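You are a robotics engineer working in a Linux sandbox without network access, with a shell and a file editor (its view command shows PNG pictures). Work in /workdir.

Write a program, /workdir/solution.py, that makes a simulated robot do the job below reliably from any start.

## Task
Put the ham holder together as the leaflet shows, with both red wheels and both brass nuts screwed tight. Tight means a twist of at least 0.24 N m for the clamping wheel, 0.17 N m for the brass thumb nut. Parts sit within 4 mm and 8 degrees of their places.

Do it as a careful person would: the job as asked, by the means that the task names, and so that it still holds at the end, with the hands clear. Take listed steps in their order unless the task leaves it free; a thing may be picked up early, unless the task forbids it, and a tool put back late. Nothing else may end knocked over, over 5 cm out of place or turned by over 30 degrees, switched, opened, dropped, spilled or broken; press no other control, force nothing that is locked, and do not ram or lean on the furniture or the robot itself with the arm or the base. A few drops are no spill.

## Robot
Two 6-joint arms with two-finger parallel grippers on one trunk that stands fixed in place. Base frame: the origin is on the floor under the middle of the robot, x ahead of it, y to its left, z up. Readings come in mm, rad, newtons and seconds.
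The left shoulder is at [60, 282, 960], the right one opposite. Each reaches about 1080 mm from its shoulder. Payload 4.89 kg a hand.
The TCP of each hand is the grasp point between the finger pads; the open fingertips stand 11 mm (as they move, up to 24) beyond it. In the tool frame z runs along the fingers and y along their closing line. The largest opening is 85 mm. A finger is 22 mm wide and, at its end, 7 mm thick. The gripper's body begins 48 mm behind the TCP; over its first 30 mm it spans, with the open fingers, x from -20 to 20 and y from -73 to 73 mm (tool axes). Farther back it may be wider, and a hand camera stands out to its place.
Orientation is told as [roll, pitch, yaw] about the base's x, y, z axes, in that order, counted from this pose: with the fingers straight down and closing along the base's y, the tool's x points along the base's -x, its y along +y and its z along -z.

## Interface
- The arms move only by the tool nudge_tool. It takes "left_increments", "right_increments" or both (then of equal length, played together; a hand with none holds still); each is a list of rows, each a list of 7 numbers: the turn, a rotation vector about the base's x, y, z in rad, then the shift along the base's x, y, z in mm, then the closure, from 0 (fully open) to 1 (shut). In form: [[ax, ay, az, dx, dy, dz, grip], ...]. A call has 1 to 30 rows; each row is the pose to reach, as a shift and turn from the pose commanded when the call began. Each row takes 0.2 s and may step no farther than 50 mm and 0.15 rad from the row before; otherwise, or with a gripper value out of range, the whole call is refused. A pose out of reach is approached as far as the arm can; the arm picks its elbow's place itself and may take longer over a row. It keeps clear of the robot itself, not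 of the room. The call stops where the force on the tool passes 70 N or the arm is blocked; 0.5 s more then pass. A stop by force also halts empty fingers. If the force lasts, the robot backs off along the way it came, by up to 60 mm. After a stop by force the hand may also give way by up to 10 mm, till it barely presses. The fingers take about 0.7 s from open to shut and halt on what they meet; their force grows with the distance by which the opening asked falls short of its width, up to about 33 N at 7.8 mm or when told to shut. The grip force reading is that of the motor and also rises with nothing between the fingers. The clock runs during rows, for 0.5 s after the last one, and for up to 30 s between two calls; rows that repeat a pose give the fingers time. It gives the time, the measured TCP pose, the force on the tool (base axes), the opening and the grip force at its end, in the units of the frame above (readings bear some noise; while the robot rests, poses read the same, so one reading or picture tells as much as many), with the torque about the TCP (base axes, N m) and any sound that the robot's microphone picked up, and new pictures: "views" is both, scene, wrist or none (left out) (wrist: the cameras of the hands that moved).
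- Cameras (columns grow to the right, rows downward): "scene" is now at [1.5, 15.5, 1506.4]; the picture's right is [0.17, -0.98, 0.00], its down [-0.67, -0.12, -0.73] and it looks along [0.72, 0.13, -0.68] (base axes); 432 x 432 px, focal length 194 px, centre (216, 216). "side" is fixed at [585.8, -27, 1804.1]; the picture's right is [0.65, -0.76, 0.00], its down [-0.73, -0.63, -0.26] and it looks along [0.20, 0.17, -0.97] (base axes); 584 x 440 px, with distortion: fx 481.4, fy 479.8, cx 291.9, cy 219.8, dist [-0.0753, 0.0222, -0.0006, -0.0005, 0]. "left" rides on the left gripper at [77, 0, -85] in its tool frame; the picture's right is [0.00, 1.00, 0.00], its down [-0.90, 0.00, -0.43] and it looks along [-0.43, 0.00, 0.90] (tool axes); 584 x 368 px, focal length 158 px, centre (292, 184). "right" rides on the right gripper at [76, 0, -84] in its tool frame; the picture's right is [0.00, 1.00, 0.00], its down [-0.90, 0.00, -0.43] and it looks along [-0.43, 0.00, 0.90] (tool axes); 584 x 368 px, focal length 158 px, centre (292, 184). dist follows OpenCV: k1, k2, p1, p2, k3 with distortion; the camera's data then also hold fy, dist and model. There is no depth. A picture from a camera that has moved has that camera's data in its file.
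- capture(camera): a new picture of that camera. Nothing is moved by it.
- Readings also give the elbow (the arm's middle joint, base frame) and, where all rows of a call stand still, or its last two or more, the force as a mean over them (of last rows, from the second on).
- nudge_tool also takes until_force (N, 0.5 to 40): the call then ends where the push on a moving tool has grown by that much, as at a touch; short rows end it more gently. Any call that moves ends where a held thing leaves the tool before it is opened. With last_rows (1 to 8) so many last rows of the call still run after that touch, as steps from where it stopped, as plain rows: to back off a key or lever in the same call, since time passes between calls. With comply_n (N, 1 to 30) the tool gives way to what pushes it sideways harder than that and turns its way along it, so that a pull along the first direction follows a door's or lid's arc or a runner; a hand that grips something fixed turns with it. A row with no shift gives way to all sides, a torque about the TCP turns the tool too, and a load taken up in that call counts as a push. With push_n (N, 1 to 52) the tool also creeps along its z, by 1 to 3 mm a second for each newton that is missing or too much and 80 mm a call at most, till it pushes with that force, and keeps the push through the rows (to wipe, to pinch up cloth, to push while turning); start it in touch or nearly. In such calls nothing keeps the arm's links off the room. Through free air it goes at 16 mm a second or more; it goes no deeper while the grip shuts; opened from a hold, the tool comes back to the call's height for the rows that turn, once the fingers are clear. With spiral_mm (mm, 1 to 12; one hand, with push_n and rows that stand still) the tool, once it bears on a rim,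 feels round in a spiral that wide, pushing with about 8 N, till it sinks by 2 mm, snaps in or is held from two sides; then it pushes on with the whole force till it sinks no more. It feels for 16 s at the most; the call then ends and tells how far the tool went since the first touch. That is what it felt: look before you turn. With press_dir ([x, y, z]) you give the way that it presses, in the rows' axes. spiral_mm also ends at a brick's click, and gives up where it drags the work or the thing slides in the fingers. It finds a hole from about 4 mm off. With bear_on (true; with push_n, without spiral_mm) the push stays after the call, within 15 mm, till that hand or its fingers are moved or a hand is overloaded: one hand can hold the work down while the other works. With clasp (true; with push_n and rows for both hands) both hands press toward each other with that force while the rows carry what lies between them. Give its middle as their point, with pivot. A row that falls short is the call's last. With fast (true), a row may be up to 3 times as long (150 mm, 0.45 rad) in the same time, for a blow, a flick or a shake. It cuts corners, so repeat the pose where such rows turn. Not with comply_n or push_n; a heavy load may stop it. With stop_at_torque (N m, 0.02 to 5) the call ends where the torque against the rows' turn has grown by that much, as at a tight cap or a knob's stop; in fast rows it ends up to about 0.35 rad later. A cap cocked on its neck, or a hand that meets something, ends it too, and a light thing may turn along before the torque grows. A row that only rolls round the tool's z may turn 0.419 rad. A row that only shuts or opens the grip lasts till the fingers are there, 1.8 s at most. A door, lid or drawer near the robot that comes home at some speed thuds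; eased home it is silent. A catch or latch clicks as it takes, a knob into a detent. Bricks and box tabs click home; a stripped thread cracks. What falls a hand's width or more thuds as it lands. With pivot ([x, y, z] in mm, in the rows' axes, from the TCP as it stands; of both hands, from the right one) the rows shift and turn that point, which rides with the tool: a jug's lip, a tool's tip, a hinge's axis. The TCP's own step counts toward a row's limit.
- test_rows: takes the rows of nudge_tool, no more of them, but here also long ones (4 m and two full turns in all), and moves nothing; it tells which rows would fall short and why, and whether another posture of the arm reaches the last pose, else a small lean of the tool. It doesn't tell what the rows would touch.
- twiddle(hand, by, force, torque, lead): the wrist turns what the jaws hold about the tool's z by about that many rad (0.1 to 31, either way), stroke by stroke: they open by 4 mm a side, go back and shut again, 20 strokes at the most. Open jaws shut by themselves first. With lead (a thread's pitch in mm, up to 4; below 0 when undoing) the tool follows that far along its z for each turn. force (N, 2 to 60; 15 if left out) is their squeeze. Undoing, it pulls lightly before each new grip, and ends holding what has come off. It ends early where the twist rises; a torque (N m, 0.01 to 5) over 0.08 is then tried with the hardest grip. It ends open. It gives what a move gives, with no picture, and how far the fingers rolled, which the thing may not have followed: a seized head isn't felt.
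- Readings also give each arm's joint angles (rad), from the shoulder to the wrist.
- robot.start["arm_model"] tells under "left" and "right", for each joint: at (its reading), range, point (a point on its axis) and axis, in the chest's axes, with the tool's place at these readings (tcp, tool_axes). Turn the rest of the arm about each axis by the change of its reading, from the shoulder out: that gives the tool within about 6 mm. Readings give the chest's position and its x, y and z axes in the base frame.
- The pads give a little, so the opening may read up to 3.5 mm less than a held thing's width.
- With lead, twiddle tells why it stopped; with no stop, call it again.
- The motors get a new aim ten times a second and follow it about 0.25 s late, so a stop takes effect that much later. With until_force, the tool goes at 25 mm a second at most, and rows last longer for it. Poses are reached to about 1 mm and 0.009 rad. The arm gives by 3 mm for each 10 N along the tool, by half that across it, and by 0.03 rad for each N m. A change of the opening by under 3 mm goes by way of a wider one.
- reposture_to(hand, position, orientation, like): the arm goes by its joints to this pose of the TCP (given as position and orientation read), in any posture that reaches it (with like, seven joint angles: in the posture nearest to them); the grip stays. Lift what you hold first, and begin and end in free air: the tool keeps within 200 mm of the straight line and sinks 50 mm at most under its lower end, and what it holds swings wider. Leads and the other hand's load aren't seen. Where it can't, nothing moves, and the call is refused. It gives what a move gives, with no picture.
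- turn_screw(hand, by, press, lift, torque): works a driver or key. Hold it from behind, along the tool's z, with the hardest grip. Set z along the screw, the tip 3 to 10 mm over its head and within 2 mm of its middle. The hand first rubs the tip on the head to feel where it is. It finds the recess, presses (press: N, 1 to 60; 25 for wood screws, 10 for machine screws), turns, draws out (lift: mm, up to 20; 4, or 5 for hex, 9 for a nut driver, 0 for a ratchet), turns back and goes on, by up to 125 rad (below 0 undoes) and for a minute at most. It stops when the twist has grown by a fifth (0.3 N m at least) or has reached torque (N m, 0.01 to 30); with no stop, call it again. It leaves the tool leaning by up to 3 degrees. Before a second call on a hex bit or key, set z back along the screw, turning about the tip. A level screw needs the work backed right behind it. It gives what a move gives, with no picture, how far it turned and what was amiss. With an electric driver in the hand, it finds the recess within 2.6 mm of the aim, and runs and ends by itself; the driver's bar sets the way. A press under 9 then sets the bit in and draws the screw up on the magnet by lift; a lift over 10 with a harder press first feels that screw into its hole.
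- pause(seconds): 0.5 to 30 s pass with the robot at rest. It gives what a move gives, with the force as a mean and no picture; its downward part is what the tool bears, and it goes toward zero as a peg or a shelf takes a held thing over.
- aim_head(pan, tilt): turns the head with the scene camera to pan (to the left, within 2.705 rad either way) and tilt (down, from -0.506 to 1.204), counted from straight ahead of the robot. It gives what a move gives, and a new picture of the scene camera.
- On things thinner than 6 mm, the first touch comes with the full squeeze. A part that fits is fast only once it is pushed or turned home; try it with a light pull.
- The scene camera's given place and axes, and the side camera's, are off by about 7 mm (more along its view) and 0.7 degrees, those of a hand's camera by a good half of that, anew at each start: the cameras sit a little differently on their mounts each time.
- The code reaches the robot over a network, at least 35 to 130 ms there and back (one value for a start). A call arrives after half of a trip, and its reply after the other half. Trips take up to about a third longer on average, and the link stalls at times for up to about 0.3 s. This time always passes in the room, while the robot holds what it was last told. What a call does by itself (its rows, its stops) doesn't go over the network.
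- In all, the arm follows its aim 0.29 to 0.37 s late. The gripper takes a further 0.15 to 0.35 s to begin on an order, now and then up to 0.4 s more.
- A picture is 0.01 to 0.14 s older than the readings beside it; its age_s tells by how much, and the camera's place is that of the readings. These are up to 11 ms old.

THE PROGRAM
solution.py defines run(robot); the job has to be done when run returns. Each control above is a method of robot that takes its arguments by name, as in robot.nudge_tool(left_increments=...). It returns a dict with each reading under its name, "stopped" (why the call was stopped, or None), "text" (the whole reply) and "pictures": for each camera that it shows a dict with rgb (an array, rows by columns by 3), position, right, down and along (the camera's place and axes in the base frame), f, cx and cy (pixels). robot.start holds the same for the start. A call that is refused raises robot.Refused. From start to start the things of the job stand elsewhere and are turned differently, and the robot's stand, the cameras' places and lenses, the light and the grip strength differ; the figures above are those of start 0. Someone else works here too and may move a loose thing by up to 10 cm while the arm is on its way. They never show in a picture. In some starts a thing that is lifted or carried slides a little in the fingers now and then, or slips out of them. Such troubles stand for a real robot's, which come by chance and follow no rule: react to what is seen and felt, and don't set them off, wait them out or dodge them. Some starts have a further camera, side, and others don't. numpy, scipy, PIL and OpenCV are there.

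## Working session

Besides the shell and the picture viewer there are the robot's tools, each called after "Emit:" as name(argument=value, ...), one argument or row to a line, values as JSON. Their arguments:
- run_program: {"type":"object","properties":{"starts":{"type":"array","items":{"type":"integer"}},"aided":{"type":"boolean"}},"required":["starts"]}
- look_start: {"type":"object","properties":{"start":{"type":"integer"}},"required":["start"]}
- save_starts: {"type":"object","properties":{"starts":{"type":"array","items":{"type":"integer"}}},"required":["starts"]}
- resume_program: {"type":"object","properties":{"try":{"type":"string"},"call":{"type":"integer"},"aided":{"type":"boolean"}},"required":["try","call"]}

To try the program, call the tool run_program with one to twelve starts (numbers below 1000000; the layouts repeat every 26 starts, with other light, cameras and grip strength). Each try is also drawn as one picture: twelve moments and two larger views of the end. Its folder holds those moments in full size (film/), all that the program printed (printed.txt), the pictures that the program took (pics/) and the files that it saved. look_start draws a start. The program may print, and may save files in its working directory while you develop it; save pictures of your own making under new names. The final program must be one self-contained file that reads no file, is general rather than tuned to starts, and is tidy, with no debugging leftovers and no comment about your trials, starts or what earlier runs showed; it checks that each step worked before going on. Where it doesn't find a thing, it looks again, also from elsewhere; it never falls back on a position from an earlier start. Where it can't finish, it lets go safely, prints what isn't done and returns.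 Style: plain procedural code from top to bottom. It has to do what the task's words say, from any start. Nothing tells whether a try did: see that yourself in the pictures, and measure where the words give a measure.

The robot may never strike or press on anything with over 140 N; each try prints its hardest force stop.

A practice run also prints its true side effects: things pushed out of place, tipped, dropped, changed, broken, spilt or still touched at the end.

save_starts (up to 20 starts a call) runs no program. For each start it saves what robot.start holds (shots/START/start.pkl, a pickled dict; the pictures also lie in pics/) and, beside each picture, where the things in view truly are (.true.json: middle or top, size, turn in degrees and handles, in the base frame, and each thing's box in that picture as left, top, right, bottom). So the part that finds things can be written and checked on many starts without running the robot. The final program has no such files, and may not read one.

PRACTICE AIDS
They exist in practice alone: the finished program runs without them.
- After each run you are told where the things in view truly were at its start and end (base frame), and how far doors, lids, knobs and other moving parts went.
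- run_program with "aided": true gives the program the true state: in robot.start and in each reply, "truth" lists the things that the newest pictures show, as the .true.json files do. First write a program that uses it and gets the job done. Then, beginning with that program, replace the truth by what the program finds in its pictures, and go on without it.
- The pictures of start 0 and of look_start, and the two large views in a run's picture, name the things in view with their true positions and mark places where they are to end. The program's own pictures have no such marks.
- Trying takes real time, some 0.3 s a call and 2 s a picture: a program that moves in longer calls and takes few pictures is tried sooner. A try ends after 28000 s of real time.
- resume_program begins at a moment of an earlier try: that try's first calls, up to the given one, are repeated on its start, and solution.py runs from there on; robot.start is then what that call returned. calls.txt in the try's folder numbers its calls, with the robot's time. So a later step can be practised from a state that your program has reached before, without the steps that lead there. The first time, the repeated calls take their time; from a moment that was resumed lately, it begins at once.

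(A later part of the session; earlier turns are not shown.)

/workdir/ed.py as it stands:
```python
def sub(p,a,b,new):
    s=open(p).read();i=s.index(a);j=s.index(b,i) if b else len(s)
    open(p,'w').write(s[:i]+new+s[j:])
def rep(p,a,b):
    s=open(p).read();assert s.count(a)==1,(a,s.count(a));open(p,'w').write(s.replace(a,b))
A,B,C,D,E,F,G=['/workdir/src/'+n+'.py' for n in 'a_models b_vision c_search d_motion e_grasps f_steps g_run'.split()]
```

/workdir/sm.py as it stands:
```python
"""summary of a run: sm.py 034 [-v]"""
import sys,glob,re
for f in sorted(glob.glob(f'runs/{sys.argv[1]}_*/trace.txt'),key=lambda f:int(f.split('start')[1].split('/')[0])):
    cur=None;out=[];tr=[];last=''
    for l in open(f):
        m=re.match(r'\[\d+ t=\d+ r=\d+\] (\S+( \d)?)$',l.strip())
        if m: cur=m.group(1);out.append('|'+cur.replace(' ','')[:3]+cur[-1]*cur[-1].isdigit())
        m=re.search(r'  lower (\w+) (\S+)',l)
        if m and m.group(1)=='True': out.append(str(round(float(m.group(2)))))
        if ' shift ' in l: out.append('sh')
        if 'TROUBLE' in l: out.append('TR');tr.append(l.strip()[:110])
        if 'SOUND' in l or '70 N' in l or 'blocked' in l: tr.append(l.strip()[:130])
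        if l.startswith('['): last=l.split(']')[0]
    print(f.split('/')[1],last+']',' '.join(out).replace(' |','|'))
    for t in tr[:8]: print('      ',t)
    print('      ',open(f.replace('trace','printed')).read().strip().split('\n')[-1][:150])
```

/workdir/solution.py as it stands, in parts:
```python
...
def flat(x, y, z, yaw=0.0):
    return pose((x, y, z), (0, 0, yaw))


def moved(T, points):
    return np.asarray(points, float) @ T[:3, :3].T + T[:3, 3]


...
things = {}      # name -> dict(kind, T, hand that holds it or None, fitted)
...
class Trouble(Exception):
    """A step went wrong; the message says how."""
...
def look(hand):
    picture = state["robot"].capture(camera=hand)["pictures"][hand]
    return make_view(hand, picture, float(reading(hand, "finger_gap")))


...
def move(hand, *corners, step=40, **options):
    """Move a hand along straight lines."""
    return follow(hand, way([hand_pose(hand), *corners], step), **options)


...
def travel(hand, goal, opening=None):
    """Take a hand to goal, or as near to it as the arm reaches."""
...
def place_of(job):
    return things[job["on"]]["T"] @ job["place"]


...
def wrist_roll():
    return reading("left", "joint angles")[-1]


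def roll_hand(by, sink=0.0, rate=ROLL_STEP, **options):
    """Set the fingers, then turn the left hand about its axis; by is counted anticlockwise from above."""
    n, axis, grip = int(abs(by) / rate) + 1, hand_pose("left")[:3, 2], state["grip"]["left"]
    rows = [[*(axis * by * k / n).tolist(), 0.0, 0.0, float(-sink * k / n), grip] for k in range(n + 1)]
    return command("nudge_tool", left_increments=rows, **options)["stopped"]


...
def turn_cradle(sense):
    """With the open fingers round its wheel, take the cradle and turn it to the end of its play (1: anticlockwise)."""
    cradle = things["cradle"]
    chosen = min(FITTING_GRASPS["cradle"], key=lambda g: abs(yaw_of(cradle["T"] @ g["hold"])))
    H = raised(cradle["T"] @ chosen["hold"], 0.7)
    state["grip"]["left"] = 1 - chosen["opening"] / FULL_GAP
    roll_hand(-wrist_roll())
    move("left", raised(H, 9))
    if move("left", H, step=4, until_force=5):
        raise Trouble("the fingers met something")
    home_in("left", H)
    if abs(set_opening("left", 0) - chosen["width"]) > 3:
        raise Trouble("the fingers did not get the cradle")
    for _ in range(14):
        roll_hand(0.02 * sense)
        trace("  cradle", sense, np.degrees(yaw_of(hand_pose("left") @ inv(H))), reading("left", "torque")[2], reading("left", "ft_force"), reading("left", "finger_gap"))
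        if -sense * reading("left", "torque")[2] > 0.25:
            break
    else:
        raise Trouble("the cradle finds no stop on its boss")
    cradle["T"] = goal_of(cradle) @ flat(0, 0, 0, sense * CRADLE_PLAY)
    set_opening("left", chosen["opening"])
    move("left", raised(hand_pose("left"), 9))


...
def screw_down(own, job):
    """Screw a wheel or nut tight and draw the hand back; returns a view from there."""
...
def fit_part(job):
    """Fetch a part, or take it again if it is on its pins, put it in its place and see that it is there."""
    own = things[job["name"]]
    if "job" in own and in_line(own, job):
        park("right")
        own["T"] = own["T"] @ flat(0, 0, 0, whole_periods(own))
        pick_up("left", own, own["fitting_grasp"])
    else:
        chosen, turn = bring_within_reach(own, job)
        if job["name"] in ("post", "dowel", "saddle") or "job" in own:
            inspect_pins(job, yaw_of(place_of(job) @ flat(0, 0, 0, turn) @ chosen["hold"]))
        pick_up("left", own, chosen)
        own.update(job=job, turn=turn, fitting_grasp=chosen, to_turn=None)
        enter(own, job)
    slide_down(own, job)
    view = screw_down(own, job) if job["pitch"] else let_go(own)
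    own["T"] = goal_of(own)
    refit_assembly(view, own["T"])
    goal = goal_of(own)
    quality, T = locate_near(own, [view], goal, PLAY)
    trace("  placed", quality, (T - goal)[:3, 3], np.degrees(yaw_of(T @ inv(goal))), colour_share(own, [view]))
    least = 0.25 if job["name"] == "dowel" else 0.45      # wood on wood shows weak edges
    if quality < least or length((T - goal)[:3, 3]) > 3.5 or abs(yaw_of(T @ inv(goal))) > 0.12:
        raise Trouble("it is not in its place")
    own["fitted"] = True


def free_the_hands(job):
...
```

```bash
cd /workdir; cp -r src src_v9; python3 - <<'E'
exec(open('ed.py').read())
rep(F,'''    roll_hand(-wrist_roll())
    return look("left")
''','''    roll_hand(-wrist_roll())
    return look("left")


def tighten_again(own):
    """Go back to a nut and take up what it has given as its neighbour was tightened."""
    chosen = own["grasp"]
    H = flat(*moved(place_of(own["job"]), [0, 0, chosen["hold"][2, 3]]))
    travel("left", H @ chosen["back"], chosen["opening"])
    if move("left", H, step=8, until_force=5):
        raise Trouble("the fingers met something")
    screw_down(own, own["job"])
''')
rep(G,'''        raise Trouble("it is not in its place")
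''','''        raise Trouble("it is not in its place")
    if job["name"] == "nut 2":
        tighten_again(things["nut 1"])
''')
E
python3 clean.py; cp solution.py clean_v10.py; grep -n -i -E "trial|earlier run|start [0-9]|open\(|pickle|debug|TODO" solution.py; python3 sm.py 066 | cut -c1-170 | grep -v "^  *Runtime"; grep -n "def locate_near" -A14 src/*.py | head -30; grep -n "def fit_from" -A8 src/*.py; grep -n "def cloud_of_things" -A8 src/*.py; grep "  cradle" runs/066_start40/trace.txt runs/066_start53/trace.txt | cut -c1-130
```

```text
unused top-level: []
2032 lines
066_start26 [631 t=1054 r=2211] |dis -2|cra TR|cra 0|whe1 9 8|pos sh 144 130 0|dow 15 0|arm sh 34 20 0|whe2 8|sad 0|bar 17 17 1|nut1 6|nut2 6
       [55 t=92 r=119] TROUBLE cradle: it is not where it was
066_start33 [533 t=937 r=1978] |dis -2|cra 2 0|whe1 8|pos sh 130 130 130 130 130 0|dow 15 0|arm 20 0|whe2 7|sad 0|bar 0|nut1 6|nut2 6
066_start36 [609 t=1034 r=2172] |dis 0|cra 0|whe1 8|pos sh 99 0|dow 14 14 16 15 14 15 15 15 0|arm sh|whe2 7|sad 43 0|bar 0|nut1 6|nut2 12 6
066_start39 [589 t=1078 r=2128] |dis -1|cra 0|whe1 14 11 8|pos sh sh 0|dow 0|arm sh 19 0|whe2 7|sad 0|bar 0|nut1 12 6|nut2 6
066_start40 [550 t=964 r=2004] |dis -1|cra 0|whe1 8|pos sh 130 0|dow 0|arm sh 20 0|whe2 7|sad 40 0|bar 5 0|nut1 11 12 6|nut2 6
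066_start42 [683 t=1189 r=2319] |dis -2|cra 0|whe1 8|pos sh TR|pos 130|dow 17 17 17 18 2 2 2 2|arm sh 20 20 20 0|whe2 sh 7|sad sh 15 0|bar 15 -2|nut1 11 12 13 12 12 12 6|
       [220 t=362 r=721] TROUBLE post: it has slipped out of the fingers
066_start43 [541 t=988 r=2046] |dis 1|cra 0|whe1 8|pos sh 0|dow 0|arm 16 0|whe2 8|sad 0|bar 0|nut1 6|nut2 6
066_start47 [566 t=967 r=1934] |dis -2|cra 0|whe1 14 13 8|pos sh|dow 0|arm sh 34 20 20 0|whe2 13 7|sad 0|bar 18 0|nut1 12 11 12 13 10 6|nut2 12 13 6
066_start48 [580 t=1016 r=2089] |dis -1|cra 0|whe1 8|pos sh 0|dow 14 0|arm sh 20 0|whe2 7|sad 0|bar 0|nut1 6|nut2 6
066_start49 [588 t=1014 r=1969] |dis 0|cra TR|cra 0|whe1 14 8|pos sh sh 130 0|dow 15 0|arm sh|whe2 sh 13 14 7|sad 0|bar 0|nut1 6|nut2 6
       [55 t=90 r=114] TROUBLE cradle: it is not where it was
066_start50 [589 t=958 r=2065] |dis|cra 7 7 0|whe1 8|pos sh 0|dow 0|arm|whe2 7|sad 0|bar 0|nut1 12 6|nut2 6
066_start53 [764 t=1212 r=2764] |dis TR|dis|cra 0|whe1 8 8|pos sh 0|dow 0|arm sh|whe2 14 7|sad 0|bar 0|nut1 6|nut2 12 12 6
       [37 t=66 r=87] TROUBLE dish: it is not where it was
src/c_search.py:192:def locate_near(own, views, T, freedom, spans=(3, 2, 1.5)):
src/c_search.py-193-    """The same for a thing that can only be at or next to the pose T."""
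src/c_search.py-194-    showing = best_views(dict(own, T=T), views)
src/c_search.py-195-    quality, T = fit_from(T, own, showing, freedom, spans=spans)
src/c_search.py-196-    return 0.7 * quality + 0.3 * colour_share(own, showing), T
src/c_search.py-197-
src/c_search.py-198-
src/c_search.py-199-# The ways in which a fallen part may lie, as turns about its y axis. A wheel or nut also rests on hub and rim at once.
src/c_search.py-200-PITCHES = {**dict.fromkeys(("board", "holder", "dish", "arm"), (0,)),
src/c_search.py-201-           **dict.fromkeys(("cradle", "saddle", "bar"), (0, ACROSS, np.pi)), "dowel": (0, ACROSS),
src/c_search.py-202-           "post": (0, ACROSS, -ACROSS), "wheel": (0, 1.08, ACROSS, np.pi), "nut": (0, 0.94, ACROSS, np.pi)}
src/c_search.py-203-FOUND = 0.65
src/c_search.py-204-
src/c_search.py-205-
src/c_search.py-206-def pitch_of(kind, T):
src/b_vision.py:197:def fit_from(T, own, views, *freedom, **options):
src/b_vision.py-198-    """Fit one thing, beginning at the pose T; returns the share of outline found and its pose."""
src/b_vision.py-199-    own["T"] = T
src/b_vision.py-200-    return fit([own], views, *freedom, **options), own["T"]
src/b_vision.py-201-
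src/b_vision.py-202-
src/b_vision.py-203-def calibrate(views, spans):
src/b_vision.py-204-    """Fit the cameras' mounts, the table's height and the places of all things to the views at once."""
src/b_vision.py-205-    lying = [own for own in things.values() if own["kind"] != "dowel"]
src/b_vision.py:19:def cloud_of_things(*without):
src/b_vision.py-20-    """Points all over the things that no hand holds."""
src/b_vision.py-21-    clouds = [moved(own["T"], SHAPES[own["kind"]]["cloud"]) for own in things.values()
src/b_vision.py-22-              if not own["hand"] and not any(own is other for other in without)]
src/b_vision.py-23-    return np.vstack([np.zeros((0, 3)), *clouds])
src/b_vision.py-24-
src/b_vision.py-25-
src/b_vision.py-26-# ---------------------------------------------------------------- pictures
src/b_vision.py-27-
runs/066_start40/trace.txt:[144 t=254 r=520]   cradle -1 -1.05 0.05 [1.3 0.1 0.1] 40.1
runs/066_start40/trace.txt:[145 t=255 r=524]   cradle -1 -2.54 0.04 [ 1.2 -1.1  0.2] 40.1
runs/066_start40/trace.txt:[146 t=256 r=528]   cradle -1 -3.58 0.03 [ 0.7 -0.7  2.4] 40.1
runs/066_start40/trace.txt:[147 t=257 r=532]   cradle -1 -4.49 0.03 [ 1.7 -0.2  0.8] 40.1
runs/066_start40/trace.txt:[148 t=258 r=537]   cradle -1 -5.18 0.53 [ 0.5 -3.1  1.6] 40.1
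runs/066_start40/trace.txt:[165 t=280 r=583]   cradle 1 1.15 0.0 [ 3.7 -2.1  0.2] 39.8
runs/066_start40/trace.txt:[166 t=281 r=586]   cradle 1 2.23 0.08 [ 3.4 -2.1 -0.4] 39.8
runs/066_start40/trace.txt:[167 t=282 r=588]   cradle 1 3.32 -0.03 [ 0.8 -2.7 -0.6] 39.8
runs/066_start40/trace.txt:[168 t=283 r=592]   cradle 1 4.64 0.0 [ 0.4 -2.3  0.4] 39.8
runs/066_start40/trace.txt:[169 t=284 r=595]   cradle 1 5.73 -0.03 [ 0.2 -0.7  0.3] 39.8
runs/066_start40/trace.txt:[170 t=285 r=599]   cradle 1 6.76 -0.01 [ 0.9 -0.8 -0.1] 39.8
runs/066_start40/trace.txt:[171 t=286 r=603]   cradle 1 7.91 -0.06 [-0.5 -3.4  0.8] 39.8
runs/066_start40/trace.txt:[172 t=287 r=606]   cradle 1 8.71 -0.05 [ 1.1 -2.3  0.4] 39.8
runs/066_start40/trace.txt:[173 t=288 r=608]   cradle 1 9.85 -0.28 [ 1.  -2.9  0.4] 39.8
runs/066_start53/trace.txt:[164 t=285 r=555]   cradle -1 -0.75 0.07 [-1.1  1.  -0.6] 39.8
runs/066_start53/trace.txt:[165 t=286 r=560]   cradle -1 -2.24 0.04 [0.2 1.  0.4] 39.8
runs/066_start53/trace.txt:[166 t=287 r=565]   cradle -1 -3.15 0.07 [-1.5  3.1 -1. ] 39.8
runs/066_start53/trace.txt:[167 t=288 r=568]   cradle -1 -4.53 0.03 [-2.1  3.5  0. ] 39.8
runs/066_start53/trace.txt:[168 t=290 r=573]   cradle -1 -4.93 0.42 [-0.1  3.3  0.1] 39.8
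runs/066_start53/trace.txt:[198 t=326 r=669]   cradle 1 1.3 -0.02 [-0.4  2.3  2.4] 39.8
runs/066_start53/trace.txt:[199 t=327 r=672]   cradle 1 2.33 -0.01 [-1.5  3.2  2.3] 39.8
runs/066_start53/trace.txt:[200 t=329 r=676]   cradle 1 3.31 -0.04 [0.2 2.2 1.7] 39.8
runs/066_start53/trace.txt:[201 t=330 r=681]   cradle 1 4.74 -0.02 [0.9 3.2 2.3] 39.8
runs/066_start53/trace.txt:[202 t=331 r=685]   cradle 1 5.6 -0.1 [0.1 2.9 2.3] 39.8
runs/066_start53/trace.txt:[203 t=332 r=689]   cradle 1 6.8 -0.08 [0.3 4.1 1.6] 39.8
runs/066_start53/trace.txt:[204 t=333 r=694]   cradle 1 8.01 -0.05 [-1.6  3.   3.6] 39.8
runs/066_start53/trace.txt:[205 t=334 r=699]   cradle 1 9.04 -0.07 [-1.8  3.2  2.9] 39.8
runs/066_start53/trace.txt:[206 t=335 r=704]   cradle 1 10.01 -0.37 [-0.3  2.8  3.4] 39.8
```

Emit:
run_program(
  starts=[54,55,56,57,58,59,60,61,62,63,64,65],
)

```text
start 54: the program ran to its end; ended at 1006 s after 575 calls; force stops 0; side effects: none; picture: runs/067_start54/film.png
truly, at the start (base frame, mm): ham holder board middle [895.0, 200.0, 824.0], turned -84.0 degrees; fat dish middle [952.0, 574.0, 748.0], turned -65.0 degrees; ham cradle middle [708.0, 526.0, 763.0], turned -111.0 degrees; wooden post middle [1012.0, -92.0, 795.0], turned -109.0 degrees; dowel middle [745.0, 303.0, 760.0], turned -85.0 degrees; cross arm middle [769.0, -158.0, 772.0], turned -94.0 degrees; hoof saddle middle [793.0, -51.0, 753.0], turned -100.0 degrees; clamp bar middle [734.0, 119.0, 750.0], turned 28.0 degrees; clamping wheel middle [665.0, 411.0, 750.0], turned -110.0 degrees; brass thumb nut middle [681.0, 253.0, 748.0], turned -108.0 degrees; clamping wheel middle [679.0, 333.0, 750.0], turned -104.0 degrees; brass thumb nut middle [737.0, 234.0, 748.0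], turned -68.0 degrees; dowel holder middle [745.0, 303.0, 750.0], turned -85.0 degrees
truly, at the end (base frame, mm): ham holder board middle [844.0, 482.0, 824.0], turned -76.0 degrees; fat dish middle [815.0, 593.0, 772.0], turned -55.0 degrees; ham cradle middle [817.0, 593.0, 790.0], turned -71.0 degrees; wooden post middle [878.0, 345.0, 819.0], turned -76.0 degrees; cross arm middle [875.0, 356.0, 906.0], turned -76.0 degrees; hoof saddle middle [864.0, 394.0, 907.0], turned -76.0 degrees; clamp bar middle [865.0, 394.0, 930.0], turned 104.0 degrees; clamping wheel middle [884.0, 322.0, 904.0], turned -123.0 degrees; brass thumb nut middle [924.0, 408.0, 933.0], turned -120.0 degrees; clamping wheel middle [817.0, 593.0, 781.0], turned -157.0 degrees; brass thumb nut middle [807.0, 380.0, 933.0], turned -97.0 degrees; dowel holder middle [745.0, 303.0, 750.0], turned -85.0 degrees
wheel 1: tightened with 0.43 N m
wheel 2: tightened with 0.36 N m
nut 1: tightened with 0.29 N m
nut 2: tightened with 0.29 N m
nut 1: tightened with 0.30 N m
The ham holder is put together.

start 55: the program ran to its end; ended at 980 s after 540 calls; force stops 0; side effects: none; picture: runs/067_start55/film.png
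truly, at the start (base frame, mm): ham holder board middle [862.0, 198.0, 824.0], turned -90.0 degrees; fat dish middle [981.0, 577.0, 748.0], turned -117.0 degrees; ham cradle middle [713.0, 517.0, 763.0], turned -108.0 degrees; wooden post middle [967.0, -140.0, 795.0], turned -95.0 degrees; dowel middle [665.0, 321.0, 760.0], turned -99.0 degrees; cross arm middle [845.0, -137.0, 772.0], turned -93.0 degrees; hoof saddle middle [806.0, -37.0, 753.0], turned -89.0 degrees; clamp bar middle [678.0, 116.0, 750.0], turned -22.0 degrees; clamping wheel middle [681.0, 400.0, 750.0], turned -104.0 degrees; brass thumb nut middle [655.0, 234.0, 748.0], turned -78.0 degrees; clamping wheel middle [747.0, 298.0, 750.0], turned -101.0 degrees; brass thumb nut middle [709.0, 238.0, 748.0], turned -98.0 degrees; dowel holder middle [665.0, 321.0, 750.0], turned -99.0 degrees
truly, at the end (base frame, mm): ham holder board middle [849.0, 387.0, 824.0], turned -87.0 degrees; fat dish middle [843.0, 501.0, 772.0], turned -113.0 degrees; ham cradle middle [844.0, 501.0, 790.0], turned -82.0 degrees; wooden post middle [857.0, 247.0, 819.0], turned -86.0 degrees; cross arm middle [856.0, 257.0, 906.0], turned -87.0 degrees; hoof saddle middle [855.0, 297.0, 907.0], turned -87.0 degrees; clamp bar middle [853.0, 296.0, 930.0], turned -87.0 degrees; clamping wheel middle [858.0, 222.0, 904.0], turned -123.0 degrees; brass thumb nut middle [914.0, 299.0, 933.0], turned -102.0 degrees; clamping wheel middle [844.0, 501.0, 781.0], turned -174.0 degrees; brass thumb nut middle [794.0, 294.0, 933.0], turned -123.0 degrees; dowel holder middle [665.0, 321.0, 750.0], turned -99.0 degrees
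wheel 1: tightened with 0.45 N m
wheel 2: tightened with 0.37 N m
nut 1: tightened with 0.25 N m
nut 2: tightened with 0.28 N m
nut 1: tightened with 0.38 N m
The ham holder is put together.

start 56: the program ran to its end; ended at 993 s after 581 calls; force stops 0; side effects: none; picture: runs/067_start56/film.png
truly, at the start (base frame, mm): ham holder board middle [911.0, 242.0, 824.0], turned -91.0 degrees; fat dish middle [939.0, 564.0, 748.0], turned -95.0 degrees; ham cradle middle [734.0, 482.0, 763.0], turned -69.0 degrees; wooden post middle [981.0, -76.0, 795.0], turned -61.0 degrees; dowel middle [662.0, 317.0, 760.0], turned -95.0 degrees; cross arm middle [728.0, -160.0, 772.0], turned -113.0 degrees; hoof saddle middle [706.0, -7.0, 753.0], turned -78.0 degrees; clamp bar middle [704.0, 109.0, 750.0], turned 31.0 degrees; clamping wheel middle [751.0, 315.0, 750.0], turned -100.0 degrees; brass thumb nut middle [669.0, 235.0, 748.0], turned -104.0 degrees; clamping wheel middle [696.0, 394.0, 750.0], turned -108.0 degrees; brass thumb nut middle [768.0, 240.0, 748.0], turned -70.0 degrees; dowel holder middle [662.0, 317.0, 750.0], turned -95.0 degrees
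truly, at the end (base frame, mm): ham holder board middle [851.0, 514.0, 824.0], turned -80.0 degrees; fat dish middle [831.0, 627.0, 772.0], turned -85.0 degrees; ham cradle middle [832.0, 628.0, 790.0], turned -76.0 degrees; wooden post middle [874.0, 377.0, 819.0], turned -80.0 degrees; dowel middle [870.0, 401.0, 874.0], turned -80.0 degrees; cross arm middle [873.0, 386.0, 906.0], turned -80.0 degrees; hoof saddle middle [865.0, 426.0, 907.0], turned -80.0 degrees; clamp bar middle [866.0, 425.0, 930.0], turned 100.0 degrees; clamping wheel middle [832.0, 628.0, 781.0], turned -168.0 degrees; brass thumb nut middle [807.0, 415.0, 933.0], turned -118.0 degrees; clamping wheel middle [878.0, 352.0, 904.0], turned -137.0 degrees; brass thumb nut middle [925.0, 435.0, 933.0], turned -96.0 degrees; dowel holder middle [662.0, 317.0, 750.0], turned -95.0 degrees
cradle: it is not where it was
wheel 1: tightened with 0.39 N m
wheel 2: tightened with 0.38 N m
nut 1: tightened with 0.26 N m
nut 2: tightened with 0.28 N m
nut 1: tightened with 0.28 N m
The ham holder is put together.

start 57: the program ran to its end; ended at 1010 s after 556 calls; force stops 0; side effects: none; picture: runs/067_start57/film.png
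truly, at the start (base frame, mm): ham holder board middle [915.0, 210.0, 824.0], turned -78.0 degrees; fat dish middle [906.0, 515.0, 748.0], turned -82.0 degrees; ham cradle middle [710.0, 487.0, 763.0], turned -114.0 degrees; wooden post middle [987.0, -122.0, 795.0], turned -105.0 degrees; dowel middle [669.0, 324.0, 760.0], turned -78.0 degrees; cross arm middle [806.0, -150.0, 772.0], turned -86.0 degrees; hoof saddle middle [752.0, -48.0, 753.0], turned -93.0 degrees; clamp bar middle [712.0, 129.0, 750.0], turned -22.0 degrees; clamping wheel middle [675.0, 395.0, 750.0], turned -97.0 degrees; brass thumb nut middle [675.0, 243.0, 748.0], turned -68.0 degrees; clamping wheel middle [759.0, 394.0, 750.0], turned -86.0 degrees; brass thumb nut middle [760.0, 287.0, 748.0], turned -103.0 degrees; dowel holder middle [669.0, 324.0, 750.0], turned -78.0 degrees
truly, at the end (base frame, mm): ham holder board middle [833.0, 591.0, 824.0], turned -72.0 degrees; fat dish middle [796.0, 700.0, 772.0], turned -61.0 degrees; ham cradle middle [797.0, 700.0, 790.0], turned -67.0 degrees; wooden post middle [877.0, 458.0, 819.0], turned -71.0 degrees; cross arm middle [874.0, 467.0, 906.0], turned -72.0 degrees; hoof saddle middle [862.0, 505.0, 907.0], turned -72.0 degrees; clamp bar middle [862.0, 505.0, 930.0], turned -72.0 degrees; clamping wheel middle [797.0, 700.0, 781.0], turned -151.0 degrees; brass thumb nut middle [919.0, 523.0, 933.0], turned -72.0 degrees; clamping wheel middle [885.0, 434.0, 904.0], turned -117.0 degrees; brass thumb nut middle [805.0, 487.0, 933.0], turned -140.0 degrees; dowel holder middle [669.0, 324.0, 750.0], turned -79.0 degrees
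wheel 1: tightened with 0.60 N m
wheel 2: tightened with 0.37 N m
nut 1: tightened with 0.26 N m
nut 2: tightened with 0.27 N m
nut 1: tightened with 0.30 N m
The ham holder is put together.

start 58: the program ran to its end; ended at 976 s after 517 calls; force stops 0; side effects: none; picture: runs/067_start58/film.png
truly, at the start (base frame, mm): ham holder board middle [893.0, 226.0, 824.0], turned -85.0 degrees; fat dish middle [954.0, 583.0, 748.0], turned -69.0 degrees; ham cradle middle [742.0, 550.0, 763.0], turned -95.0 degrees; wooden post middle [932.0, -162.0, 795.0], turned -87.0 degrees; dowel middle [753.0, 260.0, 760.0], turned -108.0 degrees; cross arm middle [735.0, -164.0, 772.0], turned -66.0 degrees; hoof saddle middle [745.0, -34.0, 753.0], turned -89.0 degrees; clamp bar middle [704.0, 80.0, 750.0], turned -6.0 degrees; clamping wheel middle [756.0, 334.0, 750.0], turned -92.0 degrees; brass thumb nut middle [645.0, 235.0, 748.0], turned -72.0 degrees; clamping wheel middle [652.0, 317.0, 750.0], turned -95.0 degrees; brass thumb nut middle [735.0, 187.0, 748.0], turned -68.0 degrees; dowel holder middle [753.0, 260.0, 750.0], turned -108.0 degrees
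truly, at the end (base frame, mm): ham holder board middle [837.0, 582.0, 824.0], turned -77.0 degrees; fat dish middle [809.0, 694.0, 772.0], turned -58.0 degrees; ham cradle middle [811.0, 694.0, 790.0], turned -72.0 degrees; wooden post middle [869.0, 445.0, 819.0], turned -76.0 degrees; dowel middle [863.0, 470.0, 874.0], turned -106.0 degrees; cross arm middle [866.0, 455.0, 906.0], turned -77.0 degrees; hoof saddle middle [858.0, 494.0, 907.0], turned -77.0 degrees; clamp bar middle [858.0, 494.0, 930.0], turned -77.0 degrees; clamping wheel middle [875.0, 421.0, 904.0], turned -103.0 degrees; brass thumb nut middle [916.0, 507.0, 933.0], turned -103.0 degrees; clamping wheel middle [811.0, 694.0, 781.0], turned -163.0 degrees; brass thumb nut middle [799.0, 480.0, 933.0], turned -81.0 degrees
wheel 1: tightened with 0.51 N m
wheel 2: tightened with 0.36 N m
nut 1: tightened with 0.27 N m
nut 2: tightened with 0.27 N m
nut 1: tightened with 0.29 N m
The ham holder is put together.

start 59: the program ran to its end; ended at 1020 s after 572 calls; force stops 0; side effects: none; picture: runs/067_start59/film.png
truly, at the start (base frame, mm): ham holder board middle [912.0, 175.0, 824.0], turned -89.0 degrees; fat dish middle [915.0, 480.0, 748.0], turned -103.0 degrees; ham cradle middle [728.0, 495.0, 763.0], turned -102.0 degrees; wooden post middle [963.0, -152.0, 795.0], turned -63.0 degrees; dowel middle [661.0, 257.0, 760.0], turned -108.0 degrees; cross arm middle [769.0, -131.0, 772.0], turned -87.0 degrees; hoof saddle middle [712.0, -10.0, 753.0], turned -77.0 degrees; clamp bar middle [695.0, 132.0, 750.0], turned 33.0 degrees; clamping wheel middle [656.0, 342.0, 750.0], turned -108.0 degrees; brass thumb nut middle [775.0, 307.0, 748.0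], turned -80.0 degrees; clamping wheel middle [718.0, 395.0, 750.0], turned -101.0 degrees; brass thumb nut middle [789.0, 238.0, 748.0], turned -70.0 degrees; dowel holder middle [661.0, 257.0, 750.0], turned -108.0 degrees
truly, at the end (base frame, mm): ham holder board middle [845.0, 568.0, 824.0], turned -82.0 degrees; fat dish middle [829.0, 682.0, 772.0], turned -94.0 degrees; ham cradle middle [829.0, 682.0, 790.0], turned -77.0 degrees; wooden post middle [865.0, 429.0, 819.0], turned -81.0 degrees; dowel middle [862.0, 454.0, 874.0], turned -112.0 degrees; cross arm middle [864.0, 439.0, 906.0], turned -82.0 degrees; hoof saddle middle [859.0, 479.0, 907.0], turned -82.0 degrees; clamp bar middle [859.0, 479.0, 930.0], turned 99.0 degrees; clamping wheel middle [829.0, 682.0, 781.0], turned -169.0 degrees; brass thumb nut middle [775.0, 307.0, 748.0], turned -80.0 degrees; clamping wheel middle [869.0, 404.0, 904.0], turned -122.0 degrees; brass thumb nut middle [931.0, 179.0, 752.0], turned 36.0 degrees; dowel holder middle [661.0, 257.0, 750.0], turned -108.0 degrees
dish: it is not where it was
wheel 1: tightened with 0.40 N m
wheel 2: tightened with 0.37 N m
nut 1: it has slipped out of the fingers
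nut 1: it has slipped out of the fingers
nut 1: neither hand can get at it
nut 1: neither hand can get at it
nut 1: neither hand can get at it
nut 1: neither hand can get at it
nut 1: neither hand can get at it
nut 1: neither hand can get at it
Giving up: the nut 1 could not be fitted.
Not done: nut 1, nut 2.

start 60: the program ran to its end; ended at 1037 s after 575 calls; force stops 0; side effects: none; picture: runs/067_start60/film.png
truly, at the start (base frame, mm): ham holder board middle [931.0, 228.0, 824.0], turned -96.0 degrees; fat dish middle [910.0, 575.0, 748.0], turned -69.0 degrees; ham cradle middle [704.0, 447.0, 763.0], turned -88.0 degrees; wooden post middle [1031.0, -116.0, 795.0], turned -124.0 degrees; dowel middle [744.0, 244.0, 760.0], turned -115.0 degrees; cross arm middle [839.0, -211.0, 772.0], turned -80.0 degrees; hoof saddle middle [856.0, -33.0, 753.0], turned -105.0 degrees; clamp bar middle [764.0, 110.0, 750.0], turned 22.0 degrees; clamping wheel middle [658.0, 362.0, 750.0], turned -112.0 degrees; brass thumb nut middle [673.0, 114.0, 748.0], turned -76.0 degrees; clamping wheel middle [657.0, 299.0, 750.0], turned -89.0 degrees; brass thumb nut middle [788.0, 337.0, 748.0], turned -79.0 degrees; dowel holder middle [744.0, 244.0, 750.0], turned -115.0 degrees
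truly, at the end (base frame, mm): ham holder board middle [837.0, 588.0, 824.0], turned -77.0 degrees; fat dish middle [810.0, 701.0, 772.0], turned -56.0 degrees; ham cradle middle [810.0, 700.0, 790.0], turned -72.0 degrees; wooden post middle [869.0, 452.0, 819.0], turned -77.0 degrees; dowel middle [863.0, 476.0, 874.0], turned -107.0 degrees; cross arm middle [866.0, 461.0, 906.0], turned -77.0 degrees; hoof saddle middle [858.0, 501.0, 907.0], turned -76.0 degrees; clamp bar middle [858.0, 500.0, 930.0], turned 103.0 degrees; clamping wheel middle [875.0, 428.0, 904.0], turned -122.0 degrees; brass thumb nut middle [799.0, 486.0, 933.0], turned -103.0 degrees; clamping wheel middle [810.0, 700.0, 781.0], turned -72.0 degrees; brass thumb nut middle [916.0, 514.0, 933.0], turned -113.0 degrees
wheel 1: tightened with 0.51 N m
wheel 2: tightened with 0.39 N m
nut 1: tightened with 0.26 N m
nut 2: tightened with 0.26 N m
nut 1: tightened with 0.30 N m
The ham holder is put together.

start 61: the program ran to its end; ended at 1136 s after 624 calls; force stops 0; side effects: none; picture: runs/067_start61/film.png
truly, at the start (base frame, mm): ham holder board middle [862.0, 192.0, 824.0], turned -91.0 degrees; fat dish middle [967.0, 547.0, 748.0], turned -103.0 degrees; ham cradle middle [725.0, 462.0, 763.0], turned -103.0 degrees; wooden post middle [1062.0, -80.0, 795.0], turned -82.0 degrees; dowel middle [707.0, 331.0, 760.0], turned -78.0 degrees; cross arm middle [818.0, -160.0, 772.0], turned -124.0 degrees; hoof saddle middle [740.0, -40.0, 753.0], turned -90.0 degrees; clamp bar middle [686.0, 91.0, 750.0], turned -3.0 degrees; clamping wheel middle [678.0, 388.0, 750.0], turned -92.0 degrees; brass thumb nut middle [646.0, 301.0, 748.0],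 turned -101.0 degrees; clamping wheel middle [750.0, 390.0, 750.0], turned -90.0 degrees; brass thumb nut middle [697.0, 232.0, 748.0], turned -110.0 degrees; dowel holder middle [707.0, 331.0, 750.0], turned -78.0 degrees
truly, at the end (base frame, mm): ham holder board middle [869.0, 406.0, 824.0], turned -92.0 degrees; fat dish middle [872.0, 520.0, 772.0], turned -105.0 degrees; ham cradle middle [873.0, 521.0, 790.0], turned -87.0 degrees; wooden post middle [864.0, 266.0, 819.0], turned -92.0 degrees; dowel middle [865.0, 290.0, 874.0], turned -92.0 degrees; cross arm middle [864.0, 276.0, 906.0], turned -92.0 degrees; hoof saddle middle [864.0, 316.0, 907.0], turned -91.0 degrees; clamp bar middle [865.0, 316.0, 930.0], turned -92.0 degrees; clamping wheel middle [873.0, 521.0, 781.0], turned -87.0 degrees; brass thumb nut middle [925.0, 313.0, 933.0], turned -133.0 degrees; clamping wheel middle [863.0, 241.0, 904.0], turned -104.0 degrees; brass thumb nut middle [805.0, 317.0, 933.0], turned -131.0 degrees; dowel holder middle [707.0, 331.0, 750.0], turned -78.0 degrees
wheel 1: tightened with 0.43 N m
wheel 2: tightened with 0.37 N m
nut 1: tightened with 0.28 N m
nut 2: tightened with 0.26 N m
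nut 1: tightened with 0.28 N m
The ham holder is put together.

start 62: the program ran to its end; ended at 1163 s after 664 calls; force stops 0; side effects: none; picture: runs/067_start62/film.png
truly, at the start (base frame, mm): ham holder board middle [875.0, 196.0, 824.0], turned -95.0 degrees; fat dish middle [1000.0, 518.0, 748.0], turned -118.0 degrees; ham cradle middle [744.0, 525.0, 763.0], turned -121.0 degrees; wooden post middle [972.0, -129.0, 795.0], turned -100.0 degrees; dowel middle [693.0, 324.0, 760.0], turned -76.0 degrees; cross arm middle [827.0, -159.0, 772.0], turned -116.0 degrees; hoof saddle middle [741.0, -47.0, 753.0], turned -90.0 degrees; clamp bar middle [691.0, 114.0, 750.0], turned 19.0 degrees; clamping wheel middle [688.0, 432.0, 750.0], turned -98.0 degrees; brass thumb nut middle [700.0, 237.0, 748.0], turned -65.0 degrees; clamping wheel middle [741.0, 406.0, 750.0], turned -93.0 degrees; brass thumb nut middle [750.0, 221.0, 748.0], turned -90.0 degrees; dowel holder middle [693.0, 324.0, 750.0], turned -76.0 degrees
truly, at the end (base frame, mm): ham holder board middle [856.0, 371.0, 824.0], turned -90.0 degrees; fat dish middle [856.0, 486.0, 772.0], turned -118.0 degrees; ham cradle middle [855.0, 486.0, 790.0], turned -85.0 degrees; wooden post middle [857.0, 231.0, 819.0], turned -90.0 degrees; dowel middle [856.0, 255.0, 874.0], turned -90.0 degrees; cross arm middle [856.0, 241.0, 906.0], turned -90.0 degrees; hoof saddle middle [856.0, 281.0, 907.0], turned -90.0 degrees; clamp bar middle [856.0, 281.0, 930.0], turned 90.0 degrees; clamping wheel middle [855.0, 486.0, 781.0], turned -175.0 degrees; brass thumb nut middle [916.0, 280.0, 933.0], turned -94.0 degrees; clamping wheel middle [857.0, 206.0, 904.0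], turned -107.0 degrees; brass thumb nut middle [796.0, 280.0, 933.0], turned -118.0 degrees; dowel holder middle [693.0, 324.0, 750.0], turned -76.0 degrees
wheel 1: tightened with 0.44 N m
wheel 2: tightened with 0.37 N m
nut 1: it is not where it was
nut 1: tightened with 0.23 N m
nut 2: tightened with 0.26 N m
nut 1: tightened with 0.25 N m
The ham holder is put together.

start 63: the program ran to its end; ended at 983 s after 552 calls; force stops 0; side effects: none; picture: runs/067_start63/film.png
truly, at the start (base frame, mm): ham holder board middle [909.0, 241.0, 824.0], turned -92.0 degrees; fat dish middle [965.0, 542.0, 748.0], turned -97.0 degrees; ham cradle middle [715.0, 497.0, 763.0], turned -66.0 degrees; wooden post middle [943.0, -41.0, 795.0], turned -104.0 degrees; dowel middle [756.0, 323.0, 760.0], turned -64.0 degrees; cross arm middle [770.0, -166.0, 772.0], turned -105.0 degrees; hoof saddle middle [814.0, -38.0, 753.0], turned -101.0 degrees; clamp bar middle [777.0, 91.0, 750.0], turned 6.0 degrees; clamping wheel middle [690.0, 349.0, 750.0], turned -86.0 degrees; brass thumb nut middle [719.0, 113.0, 748.0], turned -126.0 degrees; clamping wheel middle [788.0, 403.0, 750.0], turned -82.0 degrees; brass thumb nut middle [709.0, 213.0, 748.0], turned -66.0 degrees; dowel holder middle [756.0, 323.0, 750.0], turned -64.0 degrees
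truly, at the end (base frame, mm): ham holder board middle [825.0, 613.0, 824.0], turned -66.0 degrees; fat dish middle [776.0, 717.0, 772.0], turned -70.0 degrees; ham cradle middle [777.0, 717.0, 790.0], turned -61.0 degrees; wooden post middle [882.0, 486.0, 819.0], turned -65.0 degrees; dowel middle [872.0, 508.0, 874.0], turned -65.0 degrees; cross arm middle [878.0, 494.0, 906.0], turned -65.0 degrees; hoof saddle middle [862.0, 531.0, 907.0], turned -65.0 degrees; clamp bar middle [862.0, 531.0, 930.0], turned 115.0 degrees; clamping wheel middle [777.0, 717.0, 781.0], turned -144.0 degrees; brass thumb nut middle [807.0, 505.0, 933.0], turned -137.0 degrees; clamping wheel middle [893.0, 463.0, 904.0], turned -96.0 degrees; brass thumb nut middle [916.0, 555.0, 933.0], turned -73.0 degrees; dowel holder middle [756.0, 323.0, 750.0], turned -64.0 degrees
wheel 1: tightened with 0.58 N m
wheel 2: tightened with 0.37 N m
nut 1: tightened with 0.26 N m
nut 2: tightened with 0.27 N m
nut 1: tightened with 0.30 N m
The ham holder is put together.

start 64: the program ran to its end; ended at 1031 s after 559 calls; force stops 0; side effects: none; picture: runs/067_start64/film.png
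truly, at the start (base frame, mm): ham holder board middle [901.0, 196.0, 824.0], turned -92.0 degrees; fat dish middle [901.0, 535.0, 748.0], turned -79.0 degrees; ham cradle middle [714.0, 508.0, 763.0], turned -68.0 degrees; wooden post middle [1038.0, -64.0, 795.0], turned -61.0 degrees; dowel middle [665.0, 257.0, 760.0], turned -107.0 degrees; cross arm middle [750.0, -183.0, 772.0], turned -100.0 degrees; hoof saddle middle [725.0, -67.0, 753.0], turned -79.0 degrees; clamp bar middle [779.0, 97.0, 750.0], turned -3.0 degrees; clamping wheel middle [730.0, 297.0, 750.0], turned -117.0 degrees; brass thumb nut middle [710.0, 171.0, 748.0], turned -117.0 degrees; clamping wheel middle [781.0, 375.0, 750.0], turned -85.0 degrees; brass thumb nut middle [773.0, 245.0, 748.0], turned -98.0 degrees; dowel holder middle [665.0, 257.0, 750.0], turned -107.0 degrees
truly, at the end (base frame, mm): ham holder board middle [828.0, 613.0, 824.0], turned -71.0 degrees; fat dish middle [789.0, 723.0, 772.0], turned -58.0 degrees; ham cradle middle [790.0, 722.0, 790.0], turned -66.0 degrees; wooden post middle [875.0, 481.0, 819.0], turned -71.0 degrees; dowel middle [867.0, 505.0, 874.0], turned -100.0 degrees; cross arm middle [871.0, 491.0, 906.0], turned -70.0 degrees; hoof saddle middle [858.0, 529.0, 907.0], turned -70.0 degrees; clamp bar middle [857.0, 528.0, 930.0], turned -70.0 degrees; clamping wheel middle [790.0, 722.0, 781.0], turned -157.0 degrees; brass thumb nut middle [914.0, 549.0, 933.0], turned -140.0 degrees; clamping wheel middle [883.0, 458.0, 904.0], turned -116.0 degrees; brass thumb nut middle [801.0, 508.0, 933.0], turned -134.0 degrees; dowel holder middle [665.0, 257.0, 750.0], turned -107.0 degrees
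wheel 1: it is not where it was
wheel 1: tightened with 0.42 N m
wheel 2: tightened with 0.37 N m
nut 1: tightened with 0.27 N m
nut 2: tightened with 0.25 N m
nut 1: tightened with 0.31 N m
The ham holder is put together.

start 65: the program ran to its end; ended at 1038 s after 585 calls; force stops 0; side effects: none; picture: runs/067_start65/film.png
truly, at the start (base frame, mm): ham holder board middle [890.0, 247.0, 824.0], turned -95.0 degrees; fat dish middle [940.0, 584.0, 748.0], turned -104.0 degrees; ham cradle middle [704.0, 515.0, 763.0], turned -89.0 degrees; wooden post middle [997.0, -145.0, 795.0], turned -69.0 degrees; dowel middle [688.0, 313.0, 760.0], turned -57.0 degrees; cross arm middle [805.0, -156.0, 772.0], turned -60.0 degrees; hoof saddle middle [758.0, -10.0, 753.0], turned -88.0 degrees; clamp bar middle [744.0, 98.0, 750.0], turned -12.0 degrees; clamping wheel middle [754.0, 448.0, 750.0], turned -95.0 degrees; brass thumb nut middle [664.0, 152.0, 748.0], turned -96.0 degrees; clamping wheel middle [729.0, 389.0, 750.0], turned -92.0 degrees; brass thumb nut middle [751.0, 254.0, 748.0], turned -70.0 degrees; dowel holder middle [688.0, 313.0, 750.0], turned -57.0 degrees
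truly, at the end (base frame, mm): ham holder board middle [863.0, 477.0, 824.0], turned -87.0 degrees; fat dish middle [857.0, 591.0, 772.0], turned -102.0 degrees; ham cradle middle [857.0, 592.0, 790.0], turned -83.0 degrees; wooden post middle [869.0, 337.0, 819.0], turned -88.0 degrees; dowel middle [868.0, 362.0, 874.0], turned -58.0 degrees; cross arm middle [869.0, 347.0, 906.0], turned -87.0 degrees; hoof saddle middle [867.0, 387.0, 907.0], turned -87.0 degrees; clamp bar middle [867.0, 387.0, 930.0], turned -88.0 degrees; clamping wheel middle [870.0, 312.0, 904.0], turned -120.0 degrees; brass thumb nut middle [808.0, 384.0, 933.0], turned -118.0 degrees; clamping wheel middle [857.0, 592.0, 781.0], turned -173.0 degrees; brass thumb nut middle [927.0, 389.0, 933.0], turned -112.0 degrees; dowel holder middle [688.0, 313.0, 750.0], turned -57.0 degrees
wheel 1: tightened with 0.42 N m
wheel 2: tightened with 0.38 N m
nut 1: tightened with 0.27 N m
nut 2: tightened with 0.30 N m
nut 1: tightened with 0.32 N m
The ham holder is put together.
```

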